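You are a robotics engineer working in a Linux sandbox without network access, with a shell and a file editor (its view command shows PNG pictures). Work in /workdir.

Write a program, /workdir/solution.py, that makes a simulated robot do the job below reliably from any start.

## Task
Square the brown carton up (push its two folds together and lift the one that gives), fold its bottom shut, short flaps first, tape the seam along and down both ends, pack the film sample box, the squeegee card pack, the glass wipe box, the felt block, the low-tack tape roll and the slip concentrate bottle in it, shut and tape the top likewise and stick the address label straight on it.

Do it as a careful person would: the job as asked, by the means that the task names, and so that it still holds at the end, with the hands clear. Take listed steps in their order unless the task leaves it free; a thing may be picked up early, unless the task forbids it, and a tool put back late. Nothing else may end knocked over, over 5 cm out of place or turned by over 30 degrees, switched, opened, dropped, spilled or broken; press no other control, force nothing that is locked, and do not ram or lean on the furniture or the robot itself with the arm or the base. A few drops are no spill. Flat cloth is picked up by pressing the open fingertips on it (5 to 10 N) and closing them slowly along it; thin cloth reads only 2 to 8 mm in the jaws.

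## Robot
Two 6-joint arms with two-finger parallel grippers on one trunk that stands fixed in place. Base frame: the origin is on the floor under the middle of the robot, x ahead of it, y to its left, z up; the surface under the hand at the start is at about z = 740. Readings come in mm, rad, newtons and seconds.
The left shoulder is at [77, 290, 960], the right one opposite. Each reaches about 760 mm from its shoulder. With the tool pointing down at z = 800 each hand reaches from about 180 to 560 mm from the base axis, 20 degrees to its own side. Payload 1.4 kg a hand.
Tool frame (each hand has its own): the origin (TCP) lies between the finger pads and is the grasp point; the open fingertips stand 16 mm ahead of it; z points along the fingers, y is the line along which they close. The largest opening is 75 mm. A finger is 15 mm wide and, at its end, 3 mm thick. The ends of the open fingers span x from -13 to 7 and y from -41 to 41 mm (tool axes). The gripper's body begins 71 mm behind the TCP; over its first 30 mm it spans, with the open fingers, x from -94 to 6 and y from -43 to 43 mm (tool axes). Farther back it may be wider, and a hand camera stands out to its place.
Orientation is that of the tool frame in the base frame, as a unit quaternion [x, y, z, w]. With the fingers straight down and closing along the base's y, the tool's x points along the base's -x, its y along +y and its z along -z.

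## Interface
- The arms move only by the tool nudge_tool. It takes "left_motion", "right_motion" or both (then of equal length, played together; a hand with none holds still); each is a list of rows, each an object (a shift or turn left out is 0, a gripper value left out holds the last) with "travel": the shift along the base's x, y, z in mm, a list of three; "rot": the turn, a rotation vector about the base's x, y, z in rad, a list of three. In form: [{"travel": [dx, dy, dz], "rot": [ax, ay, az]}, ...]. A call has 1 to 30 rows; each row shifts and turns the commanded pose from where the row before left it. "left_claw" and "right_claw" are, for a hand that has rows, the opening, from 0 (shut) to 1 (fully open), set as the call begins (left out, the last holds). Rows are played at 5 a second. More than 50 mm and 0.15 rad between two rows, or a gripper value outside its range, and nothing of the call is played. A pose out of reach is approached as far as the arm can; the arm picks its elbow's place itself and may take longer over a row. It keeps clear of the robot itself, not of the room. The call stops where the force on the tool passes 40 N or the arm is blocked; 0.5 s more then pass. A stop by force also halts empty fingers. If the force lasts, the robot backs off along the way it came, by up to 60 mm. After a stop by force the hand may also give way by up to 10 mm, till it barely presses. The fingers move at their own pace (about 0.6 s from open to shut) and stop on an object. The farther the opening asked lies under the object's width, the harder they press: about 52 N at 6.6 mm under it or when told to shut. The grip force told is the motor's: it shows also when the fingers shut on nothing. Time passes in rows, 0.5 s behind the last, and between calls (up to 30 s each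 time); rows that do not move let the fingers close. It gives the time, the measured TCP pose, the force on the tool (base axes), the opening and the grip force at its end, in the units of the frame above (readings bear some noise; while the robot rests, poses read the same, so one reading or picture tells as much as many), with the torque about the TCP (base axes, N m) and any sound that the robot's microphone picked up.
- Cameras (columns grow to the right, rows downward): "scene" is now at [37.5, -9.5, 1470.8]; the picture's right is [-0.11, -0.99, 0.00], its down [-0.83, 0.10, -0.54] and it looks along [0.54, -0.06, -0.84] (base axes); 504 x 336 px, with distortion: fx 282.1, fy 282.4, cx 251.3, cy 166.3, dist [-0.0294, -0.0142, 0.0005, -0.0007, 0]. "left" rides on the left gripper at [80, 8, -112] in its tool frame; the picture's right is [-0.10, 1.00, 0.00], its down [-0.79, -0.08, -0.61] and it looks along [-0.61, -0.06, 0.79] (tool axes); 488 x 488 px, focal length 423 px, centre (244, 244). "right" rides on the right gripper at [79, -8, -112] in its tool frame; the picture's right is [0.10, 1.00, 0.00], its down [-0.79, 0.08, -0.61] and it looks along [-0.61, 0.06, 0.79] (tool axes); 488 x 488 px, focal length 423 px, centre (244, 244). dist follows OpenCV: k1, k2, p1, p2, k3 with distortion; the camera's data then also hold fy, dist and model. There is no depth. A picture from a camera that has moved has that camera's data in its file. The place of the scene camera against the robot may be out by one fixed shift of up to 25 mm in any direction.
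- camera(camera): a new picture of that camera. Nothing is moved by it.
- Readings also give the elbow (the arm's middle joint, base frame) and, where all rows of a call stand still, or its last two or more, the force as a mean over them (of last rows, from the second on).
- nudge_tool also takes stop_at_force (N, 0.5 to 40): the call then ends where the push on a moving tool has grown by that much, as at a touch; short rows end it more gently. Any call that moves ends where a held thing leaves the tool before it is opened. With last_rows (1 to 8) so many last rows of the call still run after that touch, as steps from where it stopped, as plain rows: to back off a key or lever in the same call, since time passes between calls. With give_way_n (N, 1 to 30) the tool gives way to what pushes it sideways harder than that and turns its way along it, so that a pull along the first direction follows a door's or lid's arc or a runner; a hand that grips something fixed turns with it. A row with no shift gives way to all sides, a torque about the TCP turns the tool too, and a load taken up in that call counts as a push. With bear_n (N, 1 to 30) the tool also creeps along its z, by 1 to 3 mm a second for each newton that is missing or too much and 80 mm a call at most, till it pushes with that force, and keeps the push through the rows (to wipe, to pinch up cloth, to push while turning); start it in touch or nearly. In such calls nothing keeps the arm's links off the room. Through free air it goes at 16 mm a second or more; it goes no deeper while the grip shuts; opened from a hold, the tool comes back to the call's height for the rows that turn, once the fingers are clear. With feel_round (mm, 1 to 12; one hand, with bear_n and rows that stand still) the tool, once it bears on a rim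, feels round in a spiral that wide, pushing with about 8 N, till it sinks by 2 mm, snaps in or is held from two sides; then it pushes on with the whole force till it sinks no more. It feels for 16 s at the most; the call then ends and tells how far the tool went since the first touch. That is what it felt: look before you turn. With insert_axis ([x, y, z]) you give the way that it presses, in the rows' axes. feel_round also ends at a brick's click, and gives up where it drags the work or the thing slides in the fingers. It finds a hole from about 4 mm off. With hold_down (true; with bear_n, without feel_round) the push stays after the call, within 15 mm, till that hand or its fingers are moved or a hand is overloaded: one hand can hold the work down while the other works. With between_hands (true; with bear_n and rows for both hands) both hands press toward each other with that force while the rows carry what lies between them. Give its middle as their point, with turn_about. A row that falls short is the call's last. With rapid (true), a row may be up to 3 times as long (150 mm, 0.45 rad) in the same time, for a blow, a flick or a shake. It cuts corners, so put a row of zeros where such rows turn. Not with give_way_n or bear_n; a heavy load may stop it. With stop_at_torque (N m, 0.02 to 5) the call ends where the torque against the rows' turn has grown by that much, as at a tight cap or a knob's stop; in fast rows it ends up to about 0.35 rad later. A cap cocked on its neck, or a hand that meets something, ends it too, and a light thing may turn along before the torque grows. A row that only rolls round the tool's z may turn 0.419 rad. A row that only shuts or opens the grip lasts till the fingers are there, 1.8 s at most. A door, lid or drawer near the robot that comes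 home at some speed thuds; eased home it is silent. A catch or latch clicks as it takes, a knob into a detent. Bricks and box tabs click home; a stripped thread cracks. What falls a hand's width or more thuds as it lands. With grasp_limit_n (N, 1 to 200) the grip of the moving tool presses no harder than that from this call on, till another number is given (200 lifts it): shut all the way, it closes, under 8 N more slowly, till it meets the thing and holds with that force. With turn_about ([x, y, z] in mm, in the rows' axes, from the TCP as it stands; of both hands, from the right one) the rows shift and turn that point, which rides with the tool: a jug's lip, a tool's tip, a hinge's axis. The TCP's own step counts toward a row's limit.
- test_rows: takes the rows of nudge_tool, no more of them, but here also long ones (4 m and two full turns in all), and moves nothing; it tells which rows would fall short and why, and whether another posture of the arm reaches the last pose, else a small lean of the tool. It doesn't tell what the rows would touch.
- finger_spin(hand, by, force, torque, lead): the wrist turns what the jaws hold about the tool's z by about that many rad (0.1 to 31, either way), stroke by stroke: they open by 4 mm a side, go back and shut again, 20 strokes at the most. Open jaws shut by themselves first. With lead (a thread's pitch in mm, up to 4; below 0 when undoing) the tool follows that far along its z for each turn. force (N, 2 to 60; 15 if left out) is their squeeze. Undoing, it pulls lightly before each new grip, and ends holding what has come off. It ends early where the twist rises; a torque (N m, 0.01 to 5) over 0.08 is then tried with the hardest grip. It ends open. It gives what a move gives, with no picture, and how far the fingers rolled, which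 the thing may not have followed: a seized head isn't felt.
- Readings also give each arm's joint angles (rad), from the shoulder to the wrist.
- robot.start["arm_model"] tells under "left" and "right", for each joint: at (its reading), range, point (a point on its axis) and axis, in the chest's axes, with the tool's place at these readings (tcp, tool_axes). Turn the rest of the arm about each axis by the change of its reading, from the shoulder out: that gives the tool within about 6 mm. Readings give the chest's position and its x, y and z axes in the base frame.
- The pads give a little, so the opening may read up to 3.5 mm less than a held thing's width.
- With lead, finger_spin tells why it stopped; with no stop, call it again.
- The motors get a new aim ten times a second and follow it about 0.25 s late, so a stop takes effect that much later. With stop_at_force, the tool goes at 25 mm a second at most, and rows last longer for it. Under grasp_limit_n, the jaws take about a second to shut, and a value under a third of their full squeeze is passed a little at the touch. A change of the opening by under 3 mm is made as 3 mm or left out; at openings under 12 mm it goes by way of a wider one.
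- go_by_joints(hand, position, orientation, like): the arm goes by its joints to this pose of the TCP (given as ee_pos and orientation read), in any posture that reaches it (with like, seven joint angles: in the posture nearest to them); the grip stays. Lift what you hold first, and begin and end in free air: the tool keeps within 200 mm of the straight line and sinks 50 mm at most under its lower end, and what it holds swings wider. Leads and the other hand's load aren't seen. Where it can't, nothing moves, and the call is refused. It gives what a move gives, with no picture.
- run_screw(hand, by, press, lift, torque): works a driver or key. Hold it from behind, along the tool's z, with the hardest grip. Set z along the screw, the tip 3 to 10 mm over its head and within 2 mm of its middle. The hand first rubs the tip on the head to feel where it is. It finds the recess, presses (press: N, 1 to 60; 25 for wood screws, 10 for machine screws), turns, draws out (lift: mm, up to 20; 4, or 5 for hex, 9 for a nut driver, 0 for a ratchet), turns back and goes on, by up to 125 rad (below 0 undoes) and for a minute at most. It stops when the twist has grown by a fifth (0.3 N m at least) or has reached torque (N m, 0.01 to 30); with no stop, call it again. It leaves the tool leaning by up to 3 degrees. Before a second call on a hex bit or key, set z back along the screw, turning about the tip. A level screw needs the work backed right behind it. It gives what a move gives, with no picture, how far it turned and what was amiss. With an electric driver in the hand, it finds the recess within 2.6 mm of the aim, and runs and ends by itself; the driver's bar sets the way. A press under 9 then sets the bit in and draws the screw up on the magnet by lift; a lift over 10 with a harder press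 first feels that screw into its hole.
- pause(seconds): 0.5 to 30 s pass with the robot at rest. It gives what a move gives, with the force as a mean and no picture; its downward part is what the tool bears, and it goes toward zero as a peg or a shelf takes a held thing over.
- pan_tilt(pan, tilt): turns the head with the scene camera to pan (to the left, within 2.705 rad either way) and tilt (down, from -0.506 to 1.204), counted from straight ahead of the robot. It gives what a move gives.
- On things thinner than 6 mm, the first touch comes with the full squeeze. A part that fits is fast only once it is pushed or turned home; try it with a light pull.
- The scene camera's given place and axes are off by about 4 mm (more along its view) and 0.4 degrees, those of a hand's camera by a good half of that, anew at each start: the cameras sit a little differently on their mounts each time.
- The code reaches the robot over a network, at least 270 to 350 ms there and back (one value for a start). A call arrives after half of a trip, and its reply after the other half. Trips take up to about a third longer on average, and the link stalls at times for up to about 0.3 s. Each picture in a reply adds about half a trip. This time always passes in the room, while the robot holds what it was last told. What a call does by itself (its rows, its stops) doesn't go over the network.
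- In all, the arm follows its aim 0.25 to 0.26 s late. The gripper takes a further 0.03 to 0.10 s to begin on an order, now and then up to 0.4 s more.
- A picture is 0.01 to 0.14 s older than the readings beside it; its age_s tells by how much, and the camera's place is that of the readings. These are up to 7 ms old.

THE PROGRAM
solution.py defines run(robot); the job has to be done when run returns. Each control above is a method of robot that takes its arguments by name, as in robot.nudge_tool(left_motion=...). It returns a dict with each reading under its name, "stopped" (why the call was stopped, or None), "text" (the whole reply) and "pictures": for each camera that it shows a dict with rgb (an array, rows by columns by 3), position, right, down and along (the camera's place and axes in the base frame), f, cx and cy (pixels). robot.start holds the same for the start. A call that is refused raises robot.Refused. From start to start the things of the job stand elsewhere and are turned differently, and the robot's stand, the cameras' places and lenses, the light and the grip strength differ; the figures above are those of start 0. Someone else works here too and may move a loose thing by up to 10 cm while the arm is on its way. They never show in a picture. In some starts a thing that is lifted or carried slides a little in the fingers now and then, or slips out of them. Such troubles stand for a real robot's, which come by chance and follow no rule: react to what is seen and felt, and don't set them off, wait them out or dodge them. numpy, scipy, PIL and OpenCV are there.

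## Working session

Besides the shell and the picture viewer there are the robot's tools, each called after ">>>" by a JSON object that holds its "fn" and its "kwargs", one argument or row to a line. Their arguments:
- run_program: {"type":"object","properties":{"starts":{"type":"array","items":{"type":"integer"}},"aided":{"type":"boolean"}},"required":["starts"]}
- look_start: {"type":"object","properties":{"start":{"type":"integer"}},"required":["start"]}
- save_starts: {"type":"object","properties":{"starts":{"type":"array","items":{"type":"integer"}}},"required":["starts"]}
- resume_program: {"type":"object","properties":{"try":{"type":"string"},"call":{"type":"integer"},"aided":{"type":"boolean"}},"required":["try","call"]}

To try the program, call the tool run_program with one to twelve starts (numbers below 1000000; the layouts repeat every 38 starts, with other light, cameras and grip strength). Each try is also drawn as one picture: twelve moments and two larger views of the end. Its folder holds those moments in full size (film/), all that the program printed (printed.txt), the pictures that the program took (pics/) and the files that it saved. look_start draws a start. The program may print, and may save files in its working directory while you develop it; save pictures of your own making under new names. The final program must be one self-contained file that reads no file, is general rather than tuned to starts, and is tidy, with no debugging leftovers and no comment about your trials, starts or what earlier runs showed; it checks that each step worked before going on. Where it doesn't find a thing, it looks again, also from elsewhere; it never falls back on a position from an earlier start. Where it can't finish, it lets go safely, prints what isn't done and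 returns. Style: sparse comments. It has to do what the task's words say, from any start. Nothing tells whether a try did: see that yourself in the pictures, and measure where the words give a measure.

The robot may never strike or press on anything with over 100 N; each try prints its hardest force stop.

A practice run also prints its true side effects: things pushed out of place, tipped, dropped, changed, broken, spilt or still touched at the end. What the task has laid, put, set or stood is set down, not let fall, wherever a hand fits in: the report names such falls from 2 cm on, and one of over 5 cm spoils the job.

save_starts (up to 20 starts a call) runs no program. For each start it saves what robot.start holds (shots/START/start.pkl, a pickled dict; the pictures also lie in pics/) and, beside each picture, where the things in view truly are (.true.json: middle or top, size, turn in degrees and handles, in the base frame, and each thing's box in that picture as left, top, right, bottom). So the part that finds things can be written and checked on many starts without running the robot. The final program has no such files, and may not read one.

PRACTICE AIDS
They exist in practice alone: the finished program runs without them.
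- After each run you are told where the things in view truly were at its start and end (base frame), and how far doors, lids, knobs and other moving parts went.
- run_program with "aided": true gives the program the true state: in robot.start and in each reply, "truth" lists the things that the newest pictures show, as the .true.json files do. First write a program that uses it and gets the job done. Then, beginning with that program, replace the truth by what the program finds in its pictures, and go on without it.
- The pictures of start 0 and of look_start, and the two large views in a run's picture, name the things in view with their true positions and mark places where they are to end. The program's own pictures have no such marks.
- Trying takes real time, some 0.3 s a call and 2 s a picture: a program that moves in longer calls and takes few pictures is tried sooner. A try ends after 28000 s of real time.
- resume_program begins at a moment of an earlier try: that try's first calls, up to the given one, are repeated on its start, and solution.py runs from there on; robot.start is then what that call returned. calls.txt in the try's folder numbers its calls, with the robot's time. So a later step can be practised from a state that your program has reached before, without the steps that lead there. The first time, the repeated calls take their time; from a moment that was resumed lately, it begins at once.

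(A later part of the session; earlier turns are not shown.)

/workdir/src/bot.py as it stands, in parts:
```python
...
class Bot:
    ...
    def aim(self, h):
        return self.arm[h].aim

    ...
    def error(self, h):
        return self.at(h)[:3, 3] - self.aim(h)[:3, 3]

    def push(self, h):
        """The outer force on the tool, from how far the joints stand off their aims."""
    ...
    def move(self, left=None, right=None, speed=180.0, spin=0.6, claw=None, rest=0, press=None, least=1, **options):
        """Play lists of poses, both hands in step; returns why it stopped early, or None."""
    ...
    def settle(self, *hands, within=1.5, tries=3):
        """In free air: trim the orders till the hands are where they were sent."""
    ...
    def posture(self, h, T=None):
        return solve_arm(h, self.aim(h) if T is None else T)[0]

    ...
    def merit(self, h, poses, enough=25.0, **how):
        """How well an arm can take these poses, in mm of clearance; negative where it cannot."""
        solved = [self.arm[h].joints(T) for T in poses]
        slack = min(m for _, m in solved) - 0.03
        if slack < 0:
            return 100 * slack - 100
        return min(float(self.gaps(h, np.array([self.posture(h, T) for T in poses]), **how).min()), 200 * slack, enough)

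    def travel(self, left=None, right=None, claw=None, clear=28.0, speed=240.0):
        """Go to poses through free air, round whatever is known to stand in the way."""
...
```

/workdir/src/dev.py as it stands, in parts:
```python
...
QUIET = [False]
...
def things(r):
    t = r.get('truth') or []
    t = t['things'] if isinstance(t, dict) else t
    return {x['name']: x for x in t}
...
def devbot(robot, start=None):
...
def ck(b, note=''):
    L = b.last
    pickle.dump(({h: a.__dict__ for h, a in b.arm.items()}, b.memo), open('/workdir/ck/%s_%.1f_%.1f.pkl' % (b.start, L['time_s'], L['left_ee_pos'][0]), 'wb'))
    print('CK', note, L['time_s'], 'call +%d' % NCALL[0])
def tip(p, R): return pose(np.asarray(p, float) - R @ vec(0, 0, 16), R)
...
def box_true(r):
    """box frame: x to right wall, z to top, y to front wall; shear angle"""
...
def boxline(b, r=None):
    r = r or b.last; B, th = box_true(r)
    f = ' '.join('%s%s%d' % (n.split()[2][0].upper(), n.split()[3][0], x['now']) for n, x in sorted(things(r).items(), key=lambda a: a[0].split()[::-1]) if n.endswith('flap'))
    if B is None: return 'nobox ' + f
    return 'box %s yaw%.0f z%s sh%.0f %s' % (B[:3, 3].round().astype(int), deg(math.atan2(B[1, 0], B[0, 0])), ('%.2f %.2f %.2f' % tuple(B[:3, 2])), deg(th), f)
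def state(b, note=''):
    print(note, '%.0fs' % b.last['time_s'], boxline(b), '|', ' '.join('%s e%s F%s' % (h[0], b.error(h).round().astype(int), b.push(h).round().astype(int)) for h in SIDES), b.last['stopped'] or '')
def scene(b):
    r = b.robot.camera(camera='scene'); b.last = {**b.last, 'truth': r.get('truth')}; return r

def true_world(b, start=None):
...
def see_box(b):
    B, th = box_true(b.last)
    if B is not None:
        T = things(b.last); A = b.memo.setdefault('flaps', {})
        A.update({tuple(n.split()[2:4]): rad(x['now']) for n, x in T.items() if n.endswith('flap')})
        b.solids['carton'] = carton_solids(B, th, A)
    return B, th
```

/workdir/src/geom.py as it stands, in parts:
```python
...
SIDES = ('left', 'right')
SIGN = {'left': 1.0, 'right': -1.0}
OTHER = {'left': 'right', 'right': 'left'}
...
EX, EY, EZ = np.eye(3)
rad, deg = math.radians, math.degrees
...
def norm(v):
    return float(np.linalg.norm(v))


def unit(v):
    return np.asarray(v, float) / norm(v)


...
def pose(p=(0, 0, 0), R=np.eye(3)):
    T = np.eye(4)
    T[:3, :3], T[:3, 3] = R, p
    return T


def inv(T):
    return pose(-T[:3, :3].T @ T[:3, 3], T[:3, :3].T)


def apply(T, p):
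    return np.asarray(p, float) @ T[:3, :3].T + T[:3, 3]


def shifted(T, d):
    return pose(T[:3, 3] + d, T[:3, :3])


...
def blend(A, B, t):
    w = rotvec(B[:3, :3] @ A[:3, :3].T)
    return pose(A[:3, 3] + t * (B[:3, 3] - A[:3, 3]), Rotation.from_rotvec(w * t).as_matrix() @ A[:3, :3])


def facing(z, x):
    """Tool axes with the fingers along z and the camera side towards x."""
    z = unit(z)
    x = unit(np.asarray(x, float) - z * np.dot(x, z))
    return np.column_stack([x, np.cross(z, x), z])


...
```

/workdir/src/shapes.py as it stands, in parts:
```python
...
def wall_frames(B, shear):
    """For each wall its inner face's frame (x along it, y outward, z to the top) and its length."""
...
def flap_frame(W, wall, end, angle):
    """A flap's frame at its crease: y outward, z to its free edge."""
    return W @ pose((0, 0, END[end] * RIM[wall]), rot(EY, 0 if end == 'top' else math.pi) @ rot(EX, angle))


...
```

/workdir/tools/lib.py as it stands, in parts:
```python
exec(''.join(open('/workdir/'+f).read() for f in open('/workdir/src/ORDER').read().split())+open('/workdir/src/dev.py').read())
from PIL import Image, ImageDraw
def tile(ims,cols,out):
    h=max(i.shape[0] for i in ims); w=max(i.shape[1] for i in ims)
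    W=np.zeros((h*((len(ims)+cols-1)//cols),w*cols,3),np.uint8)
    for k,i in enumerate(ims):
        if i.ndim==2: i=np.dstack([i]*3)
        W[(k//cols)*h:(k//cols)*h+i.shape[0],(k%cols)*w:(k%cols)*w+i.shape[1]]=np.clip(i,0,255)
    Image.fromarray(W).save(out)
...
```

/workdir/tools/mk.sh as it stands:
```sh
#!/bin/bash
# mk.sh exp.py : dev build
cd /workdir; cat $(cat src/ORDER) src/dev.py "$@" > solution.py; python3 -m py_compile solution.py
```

```bash
cd /workdir && rm -f v/a.png; ls runs/023_start15/pics | head -30; python3 - <<'E'
exec(open('/workdir/tools/lib.py').read())
import glob
fs=sorted(glob.glob('runs/023_start15/pics/*scene.png'))[-9:-3]
ims=[cv2.resize(np.array(Image.open(f).convert('RGB'))[100:260,150:370],None,fx=2.4,fy=2.4,interpolation=cv2.INTER_CUBIC) for f in fs]
tile(ims,3,'v/a.png'); print(fs)
E
```

```text
078_scene.json
078_scene.png
079_scene.json
079_scene.png
091_scene.json
091_scene.png
093_scene.json
093_scene.png
095_scene.json
095_scene.png
097_scene.json
097_scene.png
099_scene.json
099_scene.png
102_scene.json
102_scene.png
107_scene.json
107_scene.png
110_scene.json
110_scene.png
113_scene.json
113_scene.png
['runs/023_start15/pics/091_scene.png', 'runs/023_start15/pics/093_scene.png', 'runs/023_start15/pics/095_scene.png', 'runs/023_start15/pics/097_scene.png', 'runs/023_start15/pics/099_scene.png', 'runs/023_start15/pics/102_scene.png']
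```

View /workdir/v/a.png

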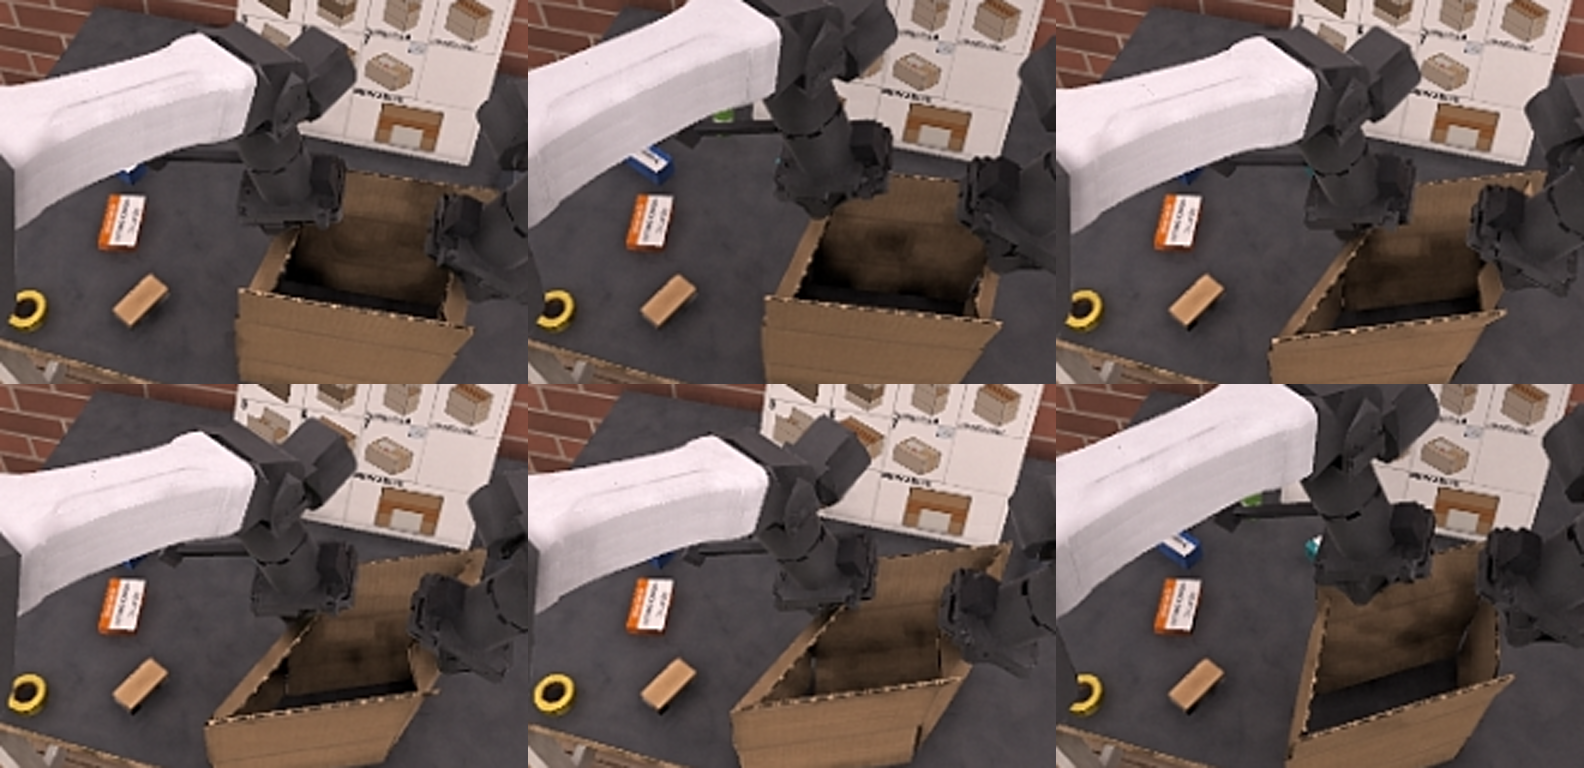

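```bash
cd /workdir && cat > exp/t5.py <<'E'
def run(robot):
    b=devbot(robot,15); QUIET[0]=True
    r=scene(b); B,th=see_box(b); state(b,'start')
    u=unit(-B[:3,0]*[1,1,0]); c=B[:3,3]+46.8*EZ
    W=wall_frames(B,th); off={h:(W[h][0][:3,3]-B[:3,3]) for h in SIDES}
    def P(t,r=60,out=0,l=25):
        t=rad(t); d=r*math.sin(t)-(8+out)*math.cos(t); hh=r*math.cos(t)+(4+out)*math.sin(t)
        return {h:tip(c+SIGN[h]*u*(110-d)+hh*EZ,facing(-SIGN[h]*u*math.sin(rad(l))-EZ*math.cos(rad(l)),SIGN[h]*u)) for h in SIDES}
    def F(t,f): return {h:f*(-SIGN[h]*u*math.cos(rad(t))-EZ*math.sin(rad(t))) for h in SIDES}
    b.travel(**P(0,60,30),claw={h:65 for h in SIDES}); b.settle(*SIDES); ck(b,'ready')
    def go(ts,f=4):
        for t in ts:
            b.move(**P(t),press=F(t,min(f,2+t/15)),speed=40); scene(b); state(b,t)
    def back(t):
        ts=list(range(t,60,-15))+[60,45]
        b.move(**{h:[P(a)[h] for a in ts] for h in SIDES},press=F(0,0),speed=80); b.move(**P(45,60,45)); scene(b); state(b,'back')
    go((0,15,30,45,60,75,90,105)); back(105)
    go((75,105,120,135)); back(135)
    go((90,120,135)); b.last=b.robot.pause(seconds=15); scene(b); state(b,'held'); back(135)
    b.last=b.robot.pause(seconds=10); scene(b); state(b,'later'); see_box(b); ck(b,'short')
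E
tools/mk.sh exp/t5.py
```

```text
(no output)
```

>>> {"fn": "resume_program", "kwargs": {
  "try": "runs/021_start15",
  "call": 58,
  "aided": true
}}

```text
start 15: the program ran to its end; ended at 175 s after 48 calls; force stops 0; side effects: none; picture: runs/024_start15/film.png
truly, at the start (base frame, mm): brown carton middle [445.0, 35.0, 742.0], turned -90.0 degrees; film sample box middle [599.0, 401.0, 758.0], turned -113.0 degrees; brown carton inside top [400.0, 35.0, 818.0], turned -90.0 degrees; squeegee card pack middle [481.0, 327.0, 749.0], turned 11.0 degrees; glass wipe box middle [629.0, 127.0, 754.0], turned 49.0 degrees; felt block middle [365.0, 252.0, 752.0], turned 155.0 degrees; low-tack tape roll middle [314.0, 398.0, 749.0], turned 112.0 degrees; slip concentrate bottle middle [697.0, 279.0, 775.0], turned -142.0 degrees; brown carton left bottom flap middle [360.0, 70.0, 748.0], turned to 0.0 degrees (shut 90.0, open 0.0); brown carton back bottom flap middle [356.0, -115.0, 751.0], turned to 0.0 degrees (shut 90.0, open 0.0); brown carton front bottom flap middle [356.0, 35.0, 742.0], turned to 0.0 degrees (shut 90.0, open 0.0); brown carton left wall middle [445.0, 70.0, 748.0], turned to 2.0 degrees (shut 90.0, open 0.0); brown carton back wall middle [445.0, -115.0, 751.0], turned to 178.0 degrees (shut 90.0, open 0.0); brown carton left top flap middle [530.0, 70.0, 748.0], turned to 0.0 degrees (shut 90.0, open 0.0); brown carton front top flap middle [534.0, 35.0, 742.0], turned to 0.0 degrees (shut 90.0, open 0.0); brown carton back top flap middle [534.0, -115.0, 751.0], turned to 0.0 degrees (shut 90.0, open 0.0)
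truly, at the end (base frame, mm): brown carton middle [281.0, -46.0, 866.0], turned -48.0 degrees; film sample box middle [599.0, 401.0, 758.0], turned -113.0 degrees; brown carton inside top [338.0, 6.0, 911.0], turned -48.0 degrees; squeegee card pack middle [481.0, 327.0, 749.0], turned 11.0 degrees; glass wipe box middle [629.0, 127.0, 754.0], turned 49.0 degrees; felt block middle [365.0, 252.0, 752.0], turned 155.0 degrees; low-tack tape roll middle [314.0, 398.0, 749.0], turned 112.0 degrees; slip concentrate bottle middle [697.0, 279.0, 775.0], turned -142.0 degrees; address label middle [630.0, -285.0, 815.0], turned -90.0 degrees; brown carton right bottom flap middle [428.0, -104.0, 950.0], turned to 13.4 degrees (shut 90.0, open 0.0); brown carton back bottom flap middle [455.0, 10.0, 936.0], turned to -60.7 degrees (shut 90.0, open 0.0); brown carton left bottom flap middle [283.0, 45.0, 950.0], turned to 14.6 degrees (shut 90.0, open 0.0); brown carton right wall middle [430.0, -113.0, 866.0], turned to 59.6 degrees (shut 90.0, open 0.0); brown carton front bottom flap middle [275.0, -52.0, 954.0], turned to -12.2 degrees (shut 90.0, open 0.0); brown carton back wall middle [430.0, -13.0, 866.0], turned to 120.4 degrees (shut 90.0, open 0.0); brown carton left wall middle [281.0, 54.0, 866.0], turned to 59.6 degrees (shut 90.0, open 0.0)
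truly, parts that move: brown carton left bottom flap turns from 90 (shut) to 0 (open) degrees: 0 at the start, 0 to 30.8 on the way, 14.6 at the end; brown carton back bottom flap turns from 90 (shut) to 0 (open) degrees: 0 at the start, -102.7 to 0 on the way, -60.7 at the end; brown carton front bottom flap turns from 90 (shut) to 0 (open) degrees: 0 at the start, -27.1 to 0.7 on the way, -12.2 at the end; brown carton left wall turns from 90 (shut) to 0 (open) degrees: 2 at the start, 2 to 82.1 on the way, 59.6 at the end; brown carton back wall turns from 90 (shut) to 0 (open) degrees: 178 at the start, 97.9 to 178 on the way, 120.4 at the end; brown carton left top flap turns from 90 (shut) to 0 (open) degrees: 0 at the start, 0 to 1.3 on the way, 1.1 at the end; brown carton front top flap turns from 90 (shut) to 0 (open) degrees: 0 at the start, -2.6 to 0.8 on the way, -0.6 at the end; brown carton back top flap turns from 90 (shut) to 0 (open) degrees: 0 at the start, -9.7 to 0.6 on the way, -0.5 at the end
-25 866] yaw-64 z0.00 -0.00 -1.00 sh58 Bb-6 Fb-7 Lb16 Rb16 Bt0 Rt0 | l e[-3 12  7] F[-1  5  5] r e[  9 -20   1] F[ 1 -5  4] 
60 113s box [390 -25 866] yaw-63 z-0.00 -0.00 -1.00 sh56 Bb-9 Fb-9 Lb19 Rb19 Bt0 Ft0 Rt0 | l e[-9 23  6] F[-1  6  6] r e[ 12 -28   4] F[ 1 -6  6] 
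75 114s box [390 -25 866] yaw-62 z-0.00 0.00 -1.00 sh55 Bb-11 Fb-12 Lb23 Rb22 Bt0 Ft0 Rt0 | l e[-14  33   3] F[-1  7  6] r e[ 14 -38   5] F[ 2 -7  7] 
90 116s box [390 -25 866] yaw-62 z-0.00 -0.00 -1.00 sh55 Bb-12 Fb-14 Lb26 Rb23 Bt0 Ft0 Rt0 | l e[-17  42   4] F[-2  7  8] r e[ 15 -44  12] F[ 1 -7 10] 
105 118s box [391 -25 866] yaw-62 z-0.00 -0.00 -1.00 sh55 Bb-13 Fb-19 Lb27 Rb24 Bt0 Ft0 Rt0 | l e[-15  44  15] F[-2  8 13] r e[ 16 -46  18] F[ 0 -7 13] 
back 122s box [390 -23 866] yaw-68 z-0.00 0.00 -1.00 sh67 Bb-1 Fb-7 Lb12 Rb10 Lt1 Rt0 | l e[ 2 -1  4] F[ 0  0 -1] r e[-4 -5 -2] F[ 0  0 -1] 
75 125s box [399  -9 866] yaw-70 z-0.00 -0.00 -1.00 sh47 Bb-15 Fb-18 Lb21 Rb22 Rt0 | l e[24 32 48] F[-2 11 20] r e[  2 -28   1] F[ 0 -5  6] 
105 128s box [386 -14 866] yaw-68 z-0.01 -0.00 -1.00 sh33 Bb-83 Fb-24 Lb28 Rb28 Bt-9 Rt0 | l e[38 34 17] F[4 6 8] r e[ -2 -40  10] F[-1 -6 12] 
120 129s box [385 -14 866] yaw-66 z-0.00 -0.00 -1.00 sh32 Bb-91 Fb-26 Lb29 Rb26 Bt-8 Lt1 Rt0 | l e[34 28 23] F[ 2  5 11] r e[ -2 -35  23] F[-3 -5 17] 
135 131s box [388 -13 866] yaw-66 z0.00 0.00 -1.00 sh32 Bb-97 Fb-27 Lb30 Rb24 Bt-5 Lt1 Rt0 | l e[36 22 30] F[ 1  4 13] r e[  1 -27  34] F[-4 -4 21] 
back 135s box [362 -21 866] yaw-52 z-0.00 0.00 -1.00 sh56 Bb-53 Fb-12 Lb14 Rb12 Bt0 Rt0 | l e[4 1 4] F[0 0 0] r e[-4 -5 -1] F[ 0  0 -1] 
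90 139s box [358 -19 866] yaw-46 z-0.00 -0.00 -1.00 sh38 Bb-89 Fb-17 Lb22 Rb22 Bt-2 Ft0 Rt0 | l e[-8 24  5] F[-1  4  7] r e[  5 -27   1] F[ 1 -4  6] 
120 141s box [359 -18 866] yaw-46 z-0.00 -0.00 -1.00 sh37 Bb-102 Fb-24 Lb24 Rb19 Bt-1 Ft-2 Rt0 | l e[-5 22 22] F[-3  4 14] r e[  3 -23  25] F[-2 -3 17] 
135 143s box [358 -17 866] yaw-46 z-0.00 -0.01 -1.00 sh36 Bb-102 Fb-23 Lb21 Rb27 Bt-2 Ft-2 Rt0 | l e[-5 15 34] F[-4  4 19] r e[ 12 -21  18] F[ 0 -2 12] 
held 159s box [358 -17 866] yaw-46 z-0.00 -0.00 -1.00 sh36 Bb-102 Fb-23 Lb21 Rb27 Bt-1 Ft-2 Rt0 | l e[-5 15 34] F[-4  4 19] r e[ 12 -21  17] F[ 0 -2 12] 
back 164s box [355 -30 866] yaw-48 z-0.00 -0.00 -1.00 sh60 Bb-60 Fb-12 Lb14 Rb13 Rt0 | l e[3 0 3] F[ 1 -1 -1] r e[-3 -4 -2] F[ 0  1 -1] 
later 175s box [355 -30 866] yaw-48 z-0.00 -0.00 -1.00 sh60 Bb-60 Fb-12 Lb14 Rb13 Rt0 | l e[3 0 4] F[ 1  0 -1] r e[-2 -4 -1] F[ 0  0 -1] 
CK short 174.9 call +48
```

```bash
cd /workdir && head -8 runs/024_start15/printed.txt | cut -c1-200; rm -f v/a.png; python3 - <<'E'
exec(open('/workdir/tools/lib.py').read())
import glob
fs=sorted(glob.glob('runs/024_start15/pics/*scene.png'))[1:7]
ims=[cv2.resize(np.array(Image.open(f).convert('RGB'))[110:270,170:390],None,fx=2.2,fy=2.2,interpolation=cv2.INTER_CUBIC) for f in fs]
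tile(ims,3,'v/a.png'); print(fs)
E
```

```text
start 96s box [393 -23 866] yaw-91 z0.00 0.00 -1.00 sh82 Bb0 Fb0 Lb0 Rb0 Bt0 Lt1 | l e[ 22 -19  21] F[ 2 -2  0] r e[ 1 -2  4] F[ 0  0 -1] 
  !! margin left -0.22 [0.48, 0.95, 0.23, 1.69, 1.12, -0.98]
CK ready 103.6 call +5
0 105s box [381 -23 866] yaw-84 z-0.00 -0.00 -1.00 sh82 Bb0 Fb0 Lb4 Rb4 Rt0 | l e[ 4 -5  5] F[ 0  1 -1] r e[-1  0  0] F[ 0 -1 -1] 
15 107s box [390 -23 866] yaw-72 z-0.00 0.00 -1.00 sh70 Bb-1 Fb-1 Lb11 Rb10 Lt1 Rt0 | l e[ 2 -3  2] F[ 0  2 -1] r e[-2 -2 -2] F[ 0 -2 -1] 
30 109s box [393 -25 866] yaw-67 z-0.00 0.00 -1.00 sh62 Bb-4 Fb-4 Lb14 Rb13 Lt1 Rt0 | l e[2 3 5] F[0 4 2] r e[  5 -11   0] F[ 1 -4  2] 
45 111s box [392 -25 866] yaw-64 z0.00 -0.00 -1.00 sh58 Bb-6 Fb-7 Lb16 Rb16 Bt0 Rt0 | l e[-3 12  7] F[-1  5  5] r e[  9 -20   1] F[ 1 -5  4] 
60 113s box [390 -25 866] yaw-63 z-0.00 -0.00 -1.00 sh56 Bb-9 Fb-9 Lb19 Rb19 Bt0 Ft0 Rt0 | l e[-9 23  6] F[-1  6  6] r e[ 12 -28   4] F[ 1 -6  6] 
['runs/024_start15/pics/079_scene.png', 'runs/024_start15/pics/086_scene.png', 'runs/024_start15/pics/088_scene.png', 'runs/024_start15/pics/090_scene.png', 'runs/024_start15/pics/092_scene.png', 'runs/024_start15/pics/094_scene.png']
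```

View /workdir/v/a.png

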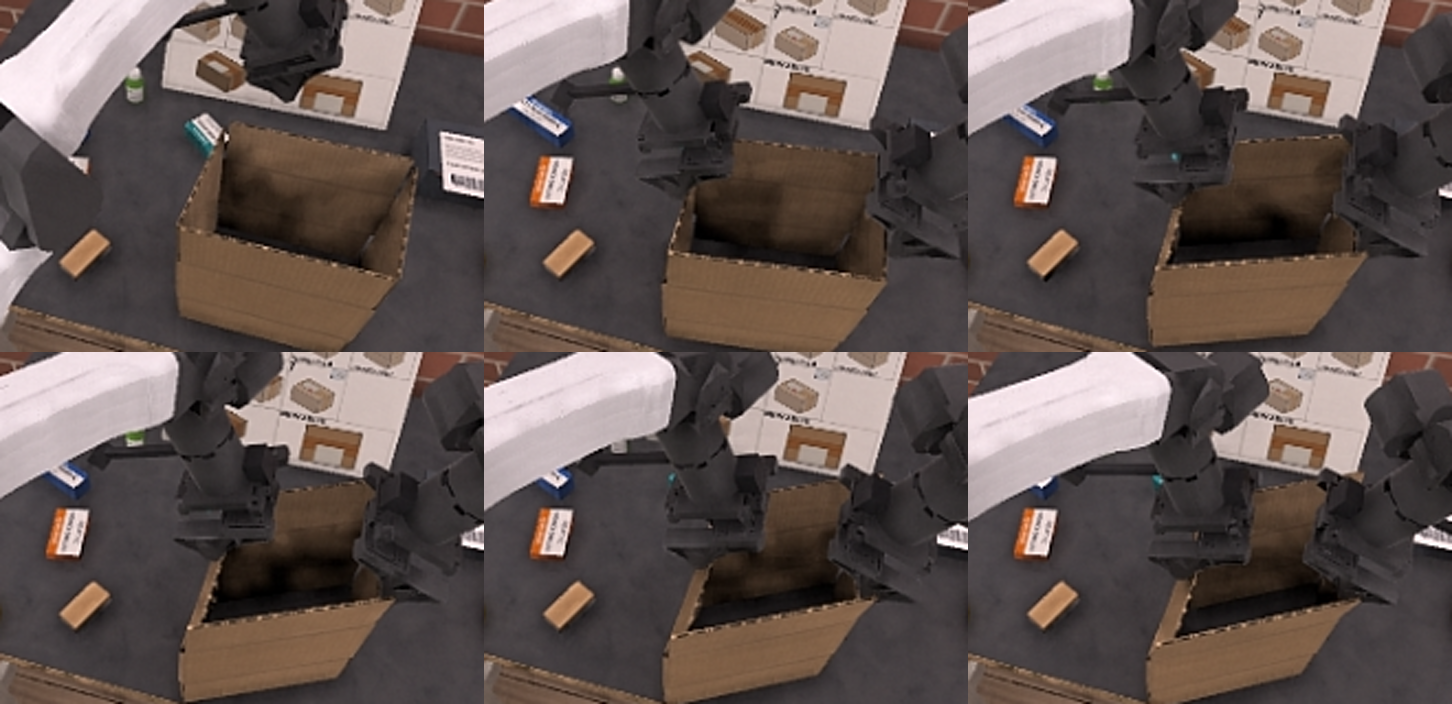

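```bash
cd /workdir
cat > exp/t6.py <<'E'
def run(robot):
    b=devbot(robot,15); QUIET[0]=True
    r=scene(b); B,th=see_box(b); state(b,'start')
    W=wall_frames(B,th); a=14
    pts={h:apply(W[h][0],(-a if True else a,0,0)) for h in SIDES}
    alt={h:apply(W[h][0],(a,0,0)) for h in SIDES}
    if norm(alt['left']-alt['right'])>norm(pts['left']-pts['right']): pts=alt
    u=unit((pts['left']-pts['right'])*[1,1,0]); c=B[:3,3]+46.8*EZ
    def P(t,r=62,out=0):
        l=np.interp(t,(0,20,60,100,135),(48,45,35,33,25))
        t=rad(t); d=r*math.sin(t)-(7+out)*math.cos(t); hh=r*math.cos(t)+(6+out)*math.sin(t)
        return {h:tip(c+SIGN[h]*u*(110-d)+hh*EZ,facing(-SIGN[h]*u*math.sin(rad(l))-EZ*math.cos(rad(l)),SIGN[h]*u)) for h in SIDES}
    def F(t,f): return {h:f*(-SIGN[h]*u*math.cos(rad(t))-EZ*math.sin(rad(t))) for h in SIDES}
    print([round(b.merit(h,[P(t)[h]],skip=['carton'],opening=0,other=b.posture(OTHER[h],P(t)[OTHER[h]]))) for t in (0,30,60,90,135) for h in SIDES])
    b.travel(**P(0,62,30),claw={h:0 for h in SIDES}); b.move(**P(0,62,12),speed=50); b.settle(*SIDES); ck(b,'ready')
    def go(ts,f=5):
        for t in ts:
            b.move(**P(t),press=F(t,min(f,1+t/10)),speed=40); scene(b); state(b,t)
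            if box_true(b.last)[1]<rad(65): raise SystemExit
    def back(t):
        ts=list(range(t,60,-15))+[60,45]
        b.move(**{h:[P(a)[h] for a in ts] for h in SIDES},press=F(0,0),speed=80); b.move(**P(45,60,45)); scene(b); state(b,'back')
    try:
        go((0,15,30,45,60,75,90,105)); back(105)
        go((75,105,120,135)); back(135)
        go((90,120,135)); b.last=b.robot.pause(seconds=15); scene(b); state(b,'held'); back(135)
        b.last=b.robot.pause(seconds=10); scene(b); state(b,'later'); see_box(b); ck(b,'short')
    except SystemExit: pass
E
python3 - <<'E'
s=open('/workdir/src/dev.py').read()
s=s.replace("""for n, x in sorted(things(r).items(), key=lambda a: a[0].split()[::-1]) if n.endswith('flap'))""","""for n, x in sorted(things(r).items(), key=lambda a: a[0].split()[::-1]) if n.endswith('flap') and abs(x['now']) >= 2)""")
s=s.replace("""'box %s yaw%.0f z%s sh%.0f %s' % (B[:3, 3].round().astype(int), deg(math.atan2(B[1, 0], B[0, 0])), ('%.2f %.2f %.2f' % tuple(B[:3, 2])), deg(th), f)""","""'box %d,%d,%d yaw%.0f%s sh%.0f %s' % (*B[:3, 3], deg(math.atan2(B[1, 0], B[0, 0])), (' z%.2f,%.2f,%.2f' % tuple(B[:3, 2])) * int(abs(B[2, 2]) < 0.9995), deg(th), f)""")
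s=s.replace("""' '.join('%s e%s F%s' % (h[0], b.error(h).round().astype(int), b.push(h).round().astype(int)) for h in SIDES)""","""' '.join('%s e%d,%d,%d F%d,%d,%d' % (h[0], *b.error(h).round(), *b.push(h).round()) for h in SIDES)""")
open('/workdir/src/dev.py','w').write(s)
E
tools/mk.sh exp/t6.py
```

```text
(no output)
```

>>> {"fn": "resume_program", "kwargs": {
  "try": "runs/021_start15",
  "call": 58,
  "aided": true
}}

```text
start 15: the program ran to its end; ended at 109 s after 10 calls; force stops 0; side effects: kit carton left bottom is still touched; kit carton right bottom is still touched; picture: runs/025_start15/film.png
truly, at the start (base frame, mm): brown carton middle [445.0, 35.0, 742.0], turned -90.0 degrees; film sample box middle [599.0, 401.0, 758.0], turned -113.0 degrees; brown carton inside top [400.0, 35.0, 818.0], turned -90.0 degrees; squeegee card pack middle [481.0, 327.0, 749.0], turned 11.0 degrees; glass wipe box middle [629.0, 127.0, 754.0], turned 49.0 degrees; felt block middle [365.0, 252.0, 752.0], turned 155.0 degrees; low-tack tape roll middle [314.0, 398.0, 749.0], turned 112.0 degrees; slip concentrate bottle middle [697.0, 279.0, 775.0], turned -142.0 degrees; brown carton left bottom flap middle [360.0, 70.0, 748.0], turned to 0.0 degrees (shut 90.0, open 0.0); brown carton back bottom flap middle [356.0, -115.0, 751.0], turned to 0.0 degrees (shut 90.0, open 0.0); brown carton front bottom flap middle [356.0, 35.0, 742.0], turned to 0.0 degrees (shut 90.0, open 0.0); brown carton left wall middle [445.0, 70.0, 748.0], turned to 2.0 degrees (shut 90.0, open 0.0); brown carton back wall middle [445.0, -115.0, 751.0], turned to 178.0 degrees (shut 90.0, open 0.0); brown carton left top flap middle [530.0, 70.0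, 748.0], turned to 0.0 degrees (shut 90.0, open 0.0); brown carton front top flap middle [534.0, 35.0, 742.0], turned to 0.0 degrees (shut 90.0, open 0.0); brown carton back top flap middle [534.0, -115.0, 751.0], turned to 0.0 degrees (shut 90.0, open 0.0)
truly, at the end (base frame, mm): brown carton middle [320.0, -17.0, 866.0], turned -62.0 degrees; film sample box middle [599.0, 401.0, 758.0], turned -113.0 degrees; brown carton inside top [387.0, 19.0, 911.0], turned -62.0 degrees; squeegee card pack middle [481.0, 327.0, 749.0], turned 11.0 degrees; felt block middle [365.0, 252.0, 752.0], turned 155.0 degrees; low-tack tape roll middle [314.0, 398.0, 749.0], turned 112.0 degrees; address label middle [630.0, -285.0, 815.0], turned -90.0 degrees; brown carton left bottom flap middle [345.0, 75.0, 951.0], turned to 5.6 degrees (shut 90.0, open 0.0); brown carton right bottom flap middle [448.0, -115.0, 951.0], turned to 5.5 degrees (shut 90.0, open 0.0); brown carton left wall middle [345.0, 79.0, 866.0], turned to 58.9 degrees (shut 90.0, open 0.0); brown carton front bottom flap middle [319.0, -17.0, 955.0], turned to -1.2 degrees (shut 90.0, open 0.0); brown carton right wall middle [448.0, -119.0, 866.0], turned to 58.9 degrees (shut 90.0, open 0.0); brown carton back bottom flap middle [473.0, -23.0, 955.0], turned to -1.2 degrees (shut 90.0, open 0.0); brown carton back wall middle [473.0, -23.0, 866.0], turned to 121.1 degrees (shut 90.0, open 0.0); brown carton left top flap middle [345.0, 78.0, 782.0], turned to 1.3 degrees (shut 90.0, open 0.0); brown carton right top flap middle [447.0, -119.0, 782.0], turned to -0.0 degrees (shut 90.0, open 0.0)
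truly, parts that move: brown carton left bottom flap turns from 90 (shut) to 0 (open) degrees: 0 at the start, 0 to 5.6 on the way, 5.6 at the end; brown carton back bottom flap turns from 90 (shut) to 0 (open) degrees: 0 at the start, -1.2 to 0 on the way, -1.2 at the end; brown carton front bottom flap turns from 90 (shut) to 0 (open) degrees: 0 at the start, -1.2 to 0.7 on the way, -1.2 at the end; brown carton left wall turns from 90 (shut) to 0 (open) degrees: 2 at the start, 2 to 82.1 on the way, 58.9 at the end; brown carton back wall turns from 90 (shut) to 0 (open) degrees: 178 at the start, 97.9 to 178 on the way, 121.1 at the end; brown carton left top flap turns from 90 (shut) to 0 (open) degrees: 0 at the start, 0 to 1.3 on the way, 1.3 at the end; brown carton front top flap turns from 90 (shut) to 0 (open) degrees: 0 at the start, 0 to 0 on the way, 0 at the end; brown carton back top flap turns from 90 (shut) to 0 (open) degrees: 0 at the start, -0.9 to 0 on the way, -0.9 at the end
start 96s box 392,-22,866 yaw-91 sh82  | l e22,-19,21 F2,-2,0 r e1,-2,4 F0,0,-1 
[25, 25, 25, 25, 25, 25, 12, 14, 10, 11]
  !! margin left -0.22 [0.48, 0.95, 0.23, 1.69, 1.12, -0.98]
CK ready 105.3 call +6
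0 107s box 393,-20,866 yaw-88 sh82 Lb2 Rb3 | l e2,1,1 F0,1,0 r e0,2,1 F0,0,-1 
15 109s box 396,-20,866 yaw-62 sh59 Lb5 Rb5 | l e0,-1,-3 F1,0,-1 r e-4,4,0 F0,-1,-1
```

```bash
cd /workdir
cat > exp/t7.py <<'E'
def run(robot):
    b=devbot(robot,15); QUIET[0]=True
    r=scene(b); true_world(b); B,th=box_true(r); state(b,'start')
    D=facing(-EZ,-EX)
    b.move(left=shifted(b.aim('left'),(0,40,10)),right=shifted(b.aim('right'),(-20,-60,30)))
    b.move(left=shifted(b.aim('left'),(0,0,100)))
    b.travel(left=pose((250,400,1000),D))
    W,_=wall_frames(B,th)['back']; C=[]; h='right'
    goal=pose((385,-30,866),np.column_stack([-EY,-EX,-EZ]))
    def way(S): return [shifted(blend(shifted(S,(0,0,40)),shifted(goal,(0,0,12)),t),(0,0,30*math.sin(math.pi*t))) for t in np.linspace(0,1,9)]
    for tilt in (10,15,20,25):
      for be in (30,45,60,-30,-45,-60):
        for x in (-60,-40,-20,0,20,40,60):
          for cs in (1,-1):
            def pin(t): return flap_frame(W,'back','bottom',-rad(t))@pose((x,1.75,55),facing((math.sin(rad(be)),0,-math.cos(rad(be))),cs*EX))
            N=inv(B)@pin(0)
            m=min(b.merit(h,[pin(tilt),goal@N@pose((0,0,-40))]+[p@N for p in way(pin(tilt)@inv(N))],skip=['carton']),b.merit(h,[pin(tilt)@pose((0,0,-60))],opening=60))
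            C.append((round(m-tilt*0.3-abs(x)*0.1,1),tilt,be,x,cs,pin(tilt),pin(0)))
    C.sort(key=lambda c:-c[0]); print([c[:5] for c in C[:4]])
    _,tilt,be,x,cs,P,P0=C[0]; N=inv(B)@P0
    b.travel(right=P@pose((0,0,-60)),claw={h:60}); b.settle(h); scene(b); state(b,'near')
    b.move(right=P,speed=50); b.move(claw={h:0},rest=4); scene(b); state(b,'pinch')
    b.arm[h].load=(1.0,apply(inv(N),(0,0,0)))
    path=way(P@inv(N))
    b.move(right=[p@N for p in path],speed=100,spin=0.4); scene(b); state(b,'turned')
    b.move(right=goal@N,speed=30); b.arm[h].load=(0,np.zeros(3)); b.settle(h); scene(b); state(b,'down'); B,th=see_box(b)
    ck(b,'held')
    W,_=wall_frames(B,th)['back']
    c=apply(W,(0,0,-46.8)); u=unit(-B[:3,0]*[1,1,0]); v=unit(B[:3,1]*[1,1,0])
    def P(t,r=64,out=0):
        l=np.interp(t,(0,20,60,100,135),(48,45,35,30,25)); s=np.interp(t,(0,30,60,90),(22,25,40,60))
        t=rad(t); d=r*math.sin(t)-(7+out)*math.cos(t); hh=r*math.cos(t)+(6+out)*math.sin(t)
        return tip(c+u*(110-d)+v*s+hh*EZ,facing(-u*math.sin(rad(l))-EZ*math.cos(rad(l)),u))
    def F(t,f): return {'left':f*(-u*math.cos(rad(t))-EZ*math.sin(rad(t)))}
    print([round(b.merit('left',[P(t)],skip=['carton'],opening=0)) for t in (0,30,60,90,135)])
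    b.travel(left=P(0,64,35),claw={'left':0}); b.move(left=P(0,64,12),speed=50); b.settle('left')
    def go(ts,f=4.5):
        for t in ts:
            b.move(left=P(t),press={**F(t,min(f,1+t/10)),'right':F(t,min(f,1+t/10))['left']*[-1,-1,0]},speed=40); scene(b); state(b,t)
            if abs(deg(box_true(b.last)[1])-90)>30: raise SystemExit
    def back(t):
        ts=list(range(t,60,-15))+[60,45]
        b.move(left=[P(a) for a in ts],press={'left':(0,0,0),'right':(0,0,0)},speed=80); b.move(left=P(45,60,30)); scene(b); state(b,'back')
    try:
        go((0,15,30,45,60,75,90,105)); back(105); ck(b,'one')
        go((75,105,120,135)); back(135)
        go((90,120,135)); b.last=b.robot.pause(seconds=15); scene(b); state(b,'held'); back(135)
        b.last=b.robot.pause(seconds=10); scene(b); state(b,'later'); see_box(b); ck(b,'short')
    except SystemExit: pass
E
tools/mk.sh exp/t7.py
```

```text
(no output)
```

>>> {"fn": "resume_program", "kwargs": {
  "try": "runs/011_start15",
  "call": 37,
  "aided": true
}}

```text
start 15: the program ran to its end; ended at 163 s after 67 calls; force stops 0; side effects: kit carton left bottom is still touched; kit carton back bottom is still touched; picture: runs/026_start15/film.png
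truly, at the start (base frame, mm): brown carton middle [445.0, 35.0, 742.0], turned -90.0 degrees; film sample box middle [599.0, 401.0, 758.0], turned -113.0 degrees; brown carton inside top [400.0, 35.0, 818.0], turned -90.0 degrees; squeegee card pack middle [481.0, 327.0, 749.0], turned 11.0 degrees; glass wipe box middle [629.0, 127.0, 754.0], turned 49.0 degrees; felt block middle [365.0, 252.0, 752.0], turned 155.0 degrees; low-tack tape roll middle [314.0, 398.0, 749.0], turned 112.0 degrees; slip concentrate bottle middle [697.0, 279.0, 775.0], turned -142.0 degrees; brown carton left bottom flap middle [360.0, 70.0, 748.0], turned to 0.0 degrees (shut 90.0, open 0.0); brown carton back bottom flap middle [356.0, -115.0, 751.0], turned to 0.0 degrees (shut 90.0, open 0.0); brown carton front bottom flap middle [356.0, 35.0, 742.0], turned to 0.0 degrees (shut 90.0, open 0.0); brown carton left wall middle [445.0, 70.0, 748.0], turned to 2.0 degrees (shut 90.0, open 0.0); brown carton back wall middle [445.0, -115.0, 751.0], turned to 178.0 degrees (shut 90.0, open 0.0); brown carton left top flap middle [530.0, 70.0, 748.0], turned to 0.0 degrees (shut 90.0, open 0.0); brown carton front top flap middle [534.0, 35.0, 742.0], turned to 0.0 degrees (shut 90.0, open 0.0); brown carton back top flap middle [534.0, -115.0, 751.0], turned to 0.0 degrees (shut 90.0, open 0.0)
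truly, at the end (base frame, mm): brown carton middle [315.0, -97.0, 866.0], turned -92.0 degrees; film sample box middle [599.0, 401.0, 758.0], turned -113.0 degrees; brown carton inside top [392.0, -99.0, 911.0], turned -92.0 degrees; squeegee card pack middle [481.0, 327.0, 749.0], turned 11.0 degrees; glass wipe box middle [629.0, 127.0, 754.0], turned 49.0 degrees; felt block middle [365.0, 252.0, 752.0], turned 155.0 degrees; low-tack tape roll middle [314.0, 398.0, 749.0], turned 112.0 degrees; slip concentrate bottle middle [697.0, 279.0, 775.0], turned -142.0 degrees; address label middle [630.0, -285.0, 815.0], turned -90.0 degrees; brown carton back bottom flap middle [466.0, -62.0, 955.0], turned to -1.6 degrees (shut 90.0, open 0.0); brown carton left bottom flap middle [395.0, 22.0, 950.0], turned to 14.9 degrees (shut 90.0, open 0.0); brown carton back wall middle [465.0, -62.0, 866.0], turned to 75.1 degrees (shut 90.0, open 0.0); brown carton left wall middle [393.0, 32.0, 866.0], turned to 104.9 degrees (shut 90.0, open 0.0); brown carton front bottom flap middle [316.0, -97.0, 955.0], turned to 0.7 degrees (shut 90.0, open 0.0); brown carton right bottom flap middle [388.0, -192.0, 951.0], turned to -0.0 degrees (shut 90.0, open 0.0); brown carton right wall middle [388.0, -191.0, 866.0], turned to 104.9 degrees (shut 90.0, open 0.0)
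truly, parts that move: brown carton left bottom flap turns from 90 (shut) to 0 (open) degrees: 0 at the start, 0 to 15.6 on the way, 14.9 at the end; brown carton back bottom flap turns from 90 (shut) to 0 (open) degrees: 0 at the start, -10.2 to 1 on the way, -1.6 at the end; brown carton front bottom flap turns from 90 (shut) to 0 (open) degrees: 0 at the start, 0 to 0.8 on the way, 0.7 at the end; brown carton left wall turns from 90 (shut) to 0 (open) degrees: 2 at the start, 2 to 104.9 on the way, 104.9 at the end; brown carton back wall turns from 90 (shut) to 0 (open) degrees: 178 at the start, 75.1 to 178 on the way, 75.1 at the end; brown carton left top flap turns from 90 (shut) to 0 (open) degrees: 0 at the start, 0 to 1.3 on the way, 1.2 at the end; brown carton front top flap turns from 90 (shut) to 0 (open) degrees: 0 at the start, 0 to 0 on the way, 0 at the end; brown carton back top flap turns from 90 (shut) to 0 (open) degrees: 0 at the start, -1.1 to 0.5 on the way, 0.5 at the end
h, approached as far as the arm can: row 1 (row 1: the arm would meet the other arm; short by 20.0 mm and 0.017 rad)
back 116s box 389,-63,866 yaw-90 sh100 Lb15 | l e-14,-13,-19 F0,-7,-9 r e0,0,0 F0,0,0 
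CK one 116.5 call +43
   >> [119.0] left hand out of reach, approached as far as the arm can: row 6 (row 6: the arm would meet the other arm; short by 5.0 mm and 0.017 rad)
75 119s box 390,-70,866 yaw-90 sh104 Lb15 | l e0,0,0 F0,0,0 r e0,0,0 F0,0,0 
   >> [120.6] left hand out of reach, approached as far as the arm can: row 1 (row 1: the arm would meet the other arm; short by 12.0 mm and 0.035 rad)
105 121s box 390,-70,866 yaw-90 sh104 Lb15 | l e0,0,0 F0,0,0 r e0,0,0 F0,0,0 
   >> [122.1] left hand out of reach, approached as far as the arm can: row 1 (row 1: the arm would meet the other arm; short by 16.0 mm and 0.035 rad)
120 122s box 390,-71,866 yaw-90 sh103 Lb15 | l e0,0,0 F0,0,0 r e0,0,0 F0,0,0 
   >> [123.6] left hand out of reach, approached as far as the arm can: row 1 (row 1: the arm would meet the other arm; short by 14.0 mm and 0.035 rad)
135 124s box 390,-71,866 yaw-90 sh103 Lb15 | l e0,0,0 F0,0,0 r e0,0,0 F0,0,0 
   >> [125.1] left hand out of reach, approached as far as the arm can: row 1 (row 1: the arm would meet the other arm; short by 20.0 mm and 0.035 rad)
back 126s box 390,-72,866 yaw-90 sh103 Lb15 | l e0,-19,-13 F3,-8,-8 r e0,0,0 F0,0,0 
   >> [129.4] left hand out of reach, approached as far as the arm can: row 8 (row 8: the arm would meet the other arm; short by 9.0 mm and 0.017 rad)
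90 129s box 390,-74,866 yaw-91 sh104 Lb15 | l e0,0,0 F0,0,0 r e0,0,0 F0,0,0 
   >> [130.9] left hand out of reach, approached as far as the arm can: row 1 (row 1: the arm would meet the other arm; short by 17.0 mm and 0.035 rad)
120 131s box 390,-75,866 yaw-91 sh104 Lb15 | l e0,0,0 F0,0,0 r e0,0,0 F0,0,0 
   >> [132.4] left hand out of reach, approached as far as the arm can: row 1 (row 1: the arm would meet the other arm; short by 17.0 mm and 0.035 rad)
135 132s box 390,-77,866 yaw-91 sh105 Lb15 | l e0,0,0 F0,0,0 r e0,0,0 F0,0,0 
held 149s box 390,-79,866 yaw-91 sh105 Lb15 | l e0,-1,0 F0,0,0 r e0,-2,0 F0,0,0 
   >> [150.2] left hand out of reach, approached as far as the arm can: row 1 (row 1: the arm would meet the other arm; short by 17.0 mm and 0.035 rad)
back 151s box 390,-79,866 yaw-91 sh105 Lb15 | l e-1,-27,-11 F3,-10,-7 r e0,0,0 F0,0,0 
later 163s box 390,-79,866 yaw-91 sh105 Lb14 | l e0,-27,-10 F3,-10,-7 r e0,0,0 F0,0,0 
CK short 162.7 call +67
```

```bash
cd /workdir && head -24 runs/026_start15/printed.txt | cut -c1-180; rm -f v/a.png; python3 - <<'E'
exec(open('/workdir/tools/lib.py').read())
import glob
fs=sorted(glob.glob('runs/026_start15/pics/*scene.png'))[-19:-10:3]
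ims=[np.array(Image.open(f).convert('RGB')) for f in fs]
tile(ims,3,'v/a.png'); print(fs)
E
```

```text
start 59s box 448,-29,818 yaw-92 z1.00,-0.03,0.00 sh84  | l e9,1,1 F0,0,1 r e8,6,-1 F0,0,0 
  !! margin right -0.03 [0.58, 0.91, 0.74, 1.56, 2.03, 0.58]
[(16.3, 15, -30, 0, 1), (14.9, 25, -30, 0, 1), (14.8, 20, -30, 0, 1), (14.3, 15, -30, -20, 1)]
near 75s box 448,-29,818 yaw-92 z1.00,-0.03,0.00 sh84  | l e0,0,3 F0,0,-1 r e0,0,1 F-1,-1,1 
pinch 80s box 448,-28,821 yaw-93 z1.00,-0.04,-0.05 sh83 Bb-10 | l e-1,0,3 F0,0,-1 r e1,5,7 F0,0,1 
turned 86s box 382,-33,884 yaw-90 z0.05,-0.00,-1.00 sh83  | l e-1,0,2 F0,0,-2 r e-5,-1,15 F0,0,0 
down 91s box 384,-33,867 yaw-90 sh83  | l e-1,0,2 F0,0,-2 r e0,1,6 F-1,0,3 
CK held 91.0 call +19
[25, 0, -34, -19, -31]
0 101s box 385,-33,867 yaw-90 sh83 Lb3 | l e-1,0,0 F0,1,0 r e0,2,6 F-1,-1,3 
15 103s box 385,-35,867 yaw-90 sh84 Lb13 | l e0,3,-2 F0,3,1 r e0,2,5 F-1,-2,3 
30 105s box 387,-53,867 yaw-89 sh98 Lb13 | l e-5,13,-9 F0,5,2 r e1,1,5 F-1,-3,3 
45 107s box 390,-58,866 yaw-90 sh99 Lb13 | l e-6,23,-13 F0,7,2 r e3,-2,5 F-1,-4,4 
60 109s box 389,-62,866 yaw-90 sh101 Lb14 | l e-10,32,-15 F-1,7,4 r e4,-5,4 F-1,-3,5 
   >> [110.5] left hand out of reach, approached as far as the arm can: row 3 (row 3: the arm would meet the other arm; short by 6.0 mm and 0.017 rad)
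75 110s box 389,-63,866 yaw-90 sh101 Lb15 | l e0,0,0 F0,0,0 r e0,0,0 F0,0,0 
   >> [112.0] left hand out of reach, approached as far as the arm can: row 1 (row 1: the arm would meet the other arm; short by 12.0 mm and 0.017 rad)
90 112s box 389,-63,866 yaw-90 sh101 Lb15 | l e0,0,0 F0,0,0 r e0,0,0 F0,0,0 
   >> [113.7] left hand out of reach, approached as far as the arm can: row 1 (row 1: the arm would meet the other arm; short by 17.0 mm and 0.017 rad)
105 114s box 389,-63,866 yaw-90 sh100 Lb15 | l e0,0,0 F0,0,0 r e0,0,0 F0,0,0 
   >> [115.3] left hand out of reach, approached as far as the arm can: row 1 (row 1: the arm would meet the other arm; short by 20.0 mm and 0.017 rad)
back 116s box 389,-63,866 yaw-90 sh100 Lb15 | l e-14,-13,-19 F0,-7,-9 r e0,0,0 F0,0,0 
CK one 116.5 call +43
   >> [119.0] left hand out of reach, approached as far as the arm can: row 6 (row 6: the arm would meet the other arm; short by 5.0 mm and 0.017 rad)
['runs/026_start15/pics/082_scene.png', 'runs/026_start15/pics/088_scene.png', 'runs/026_start15/pics/094_scene.png']
```

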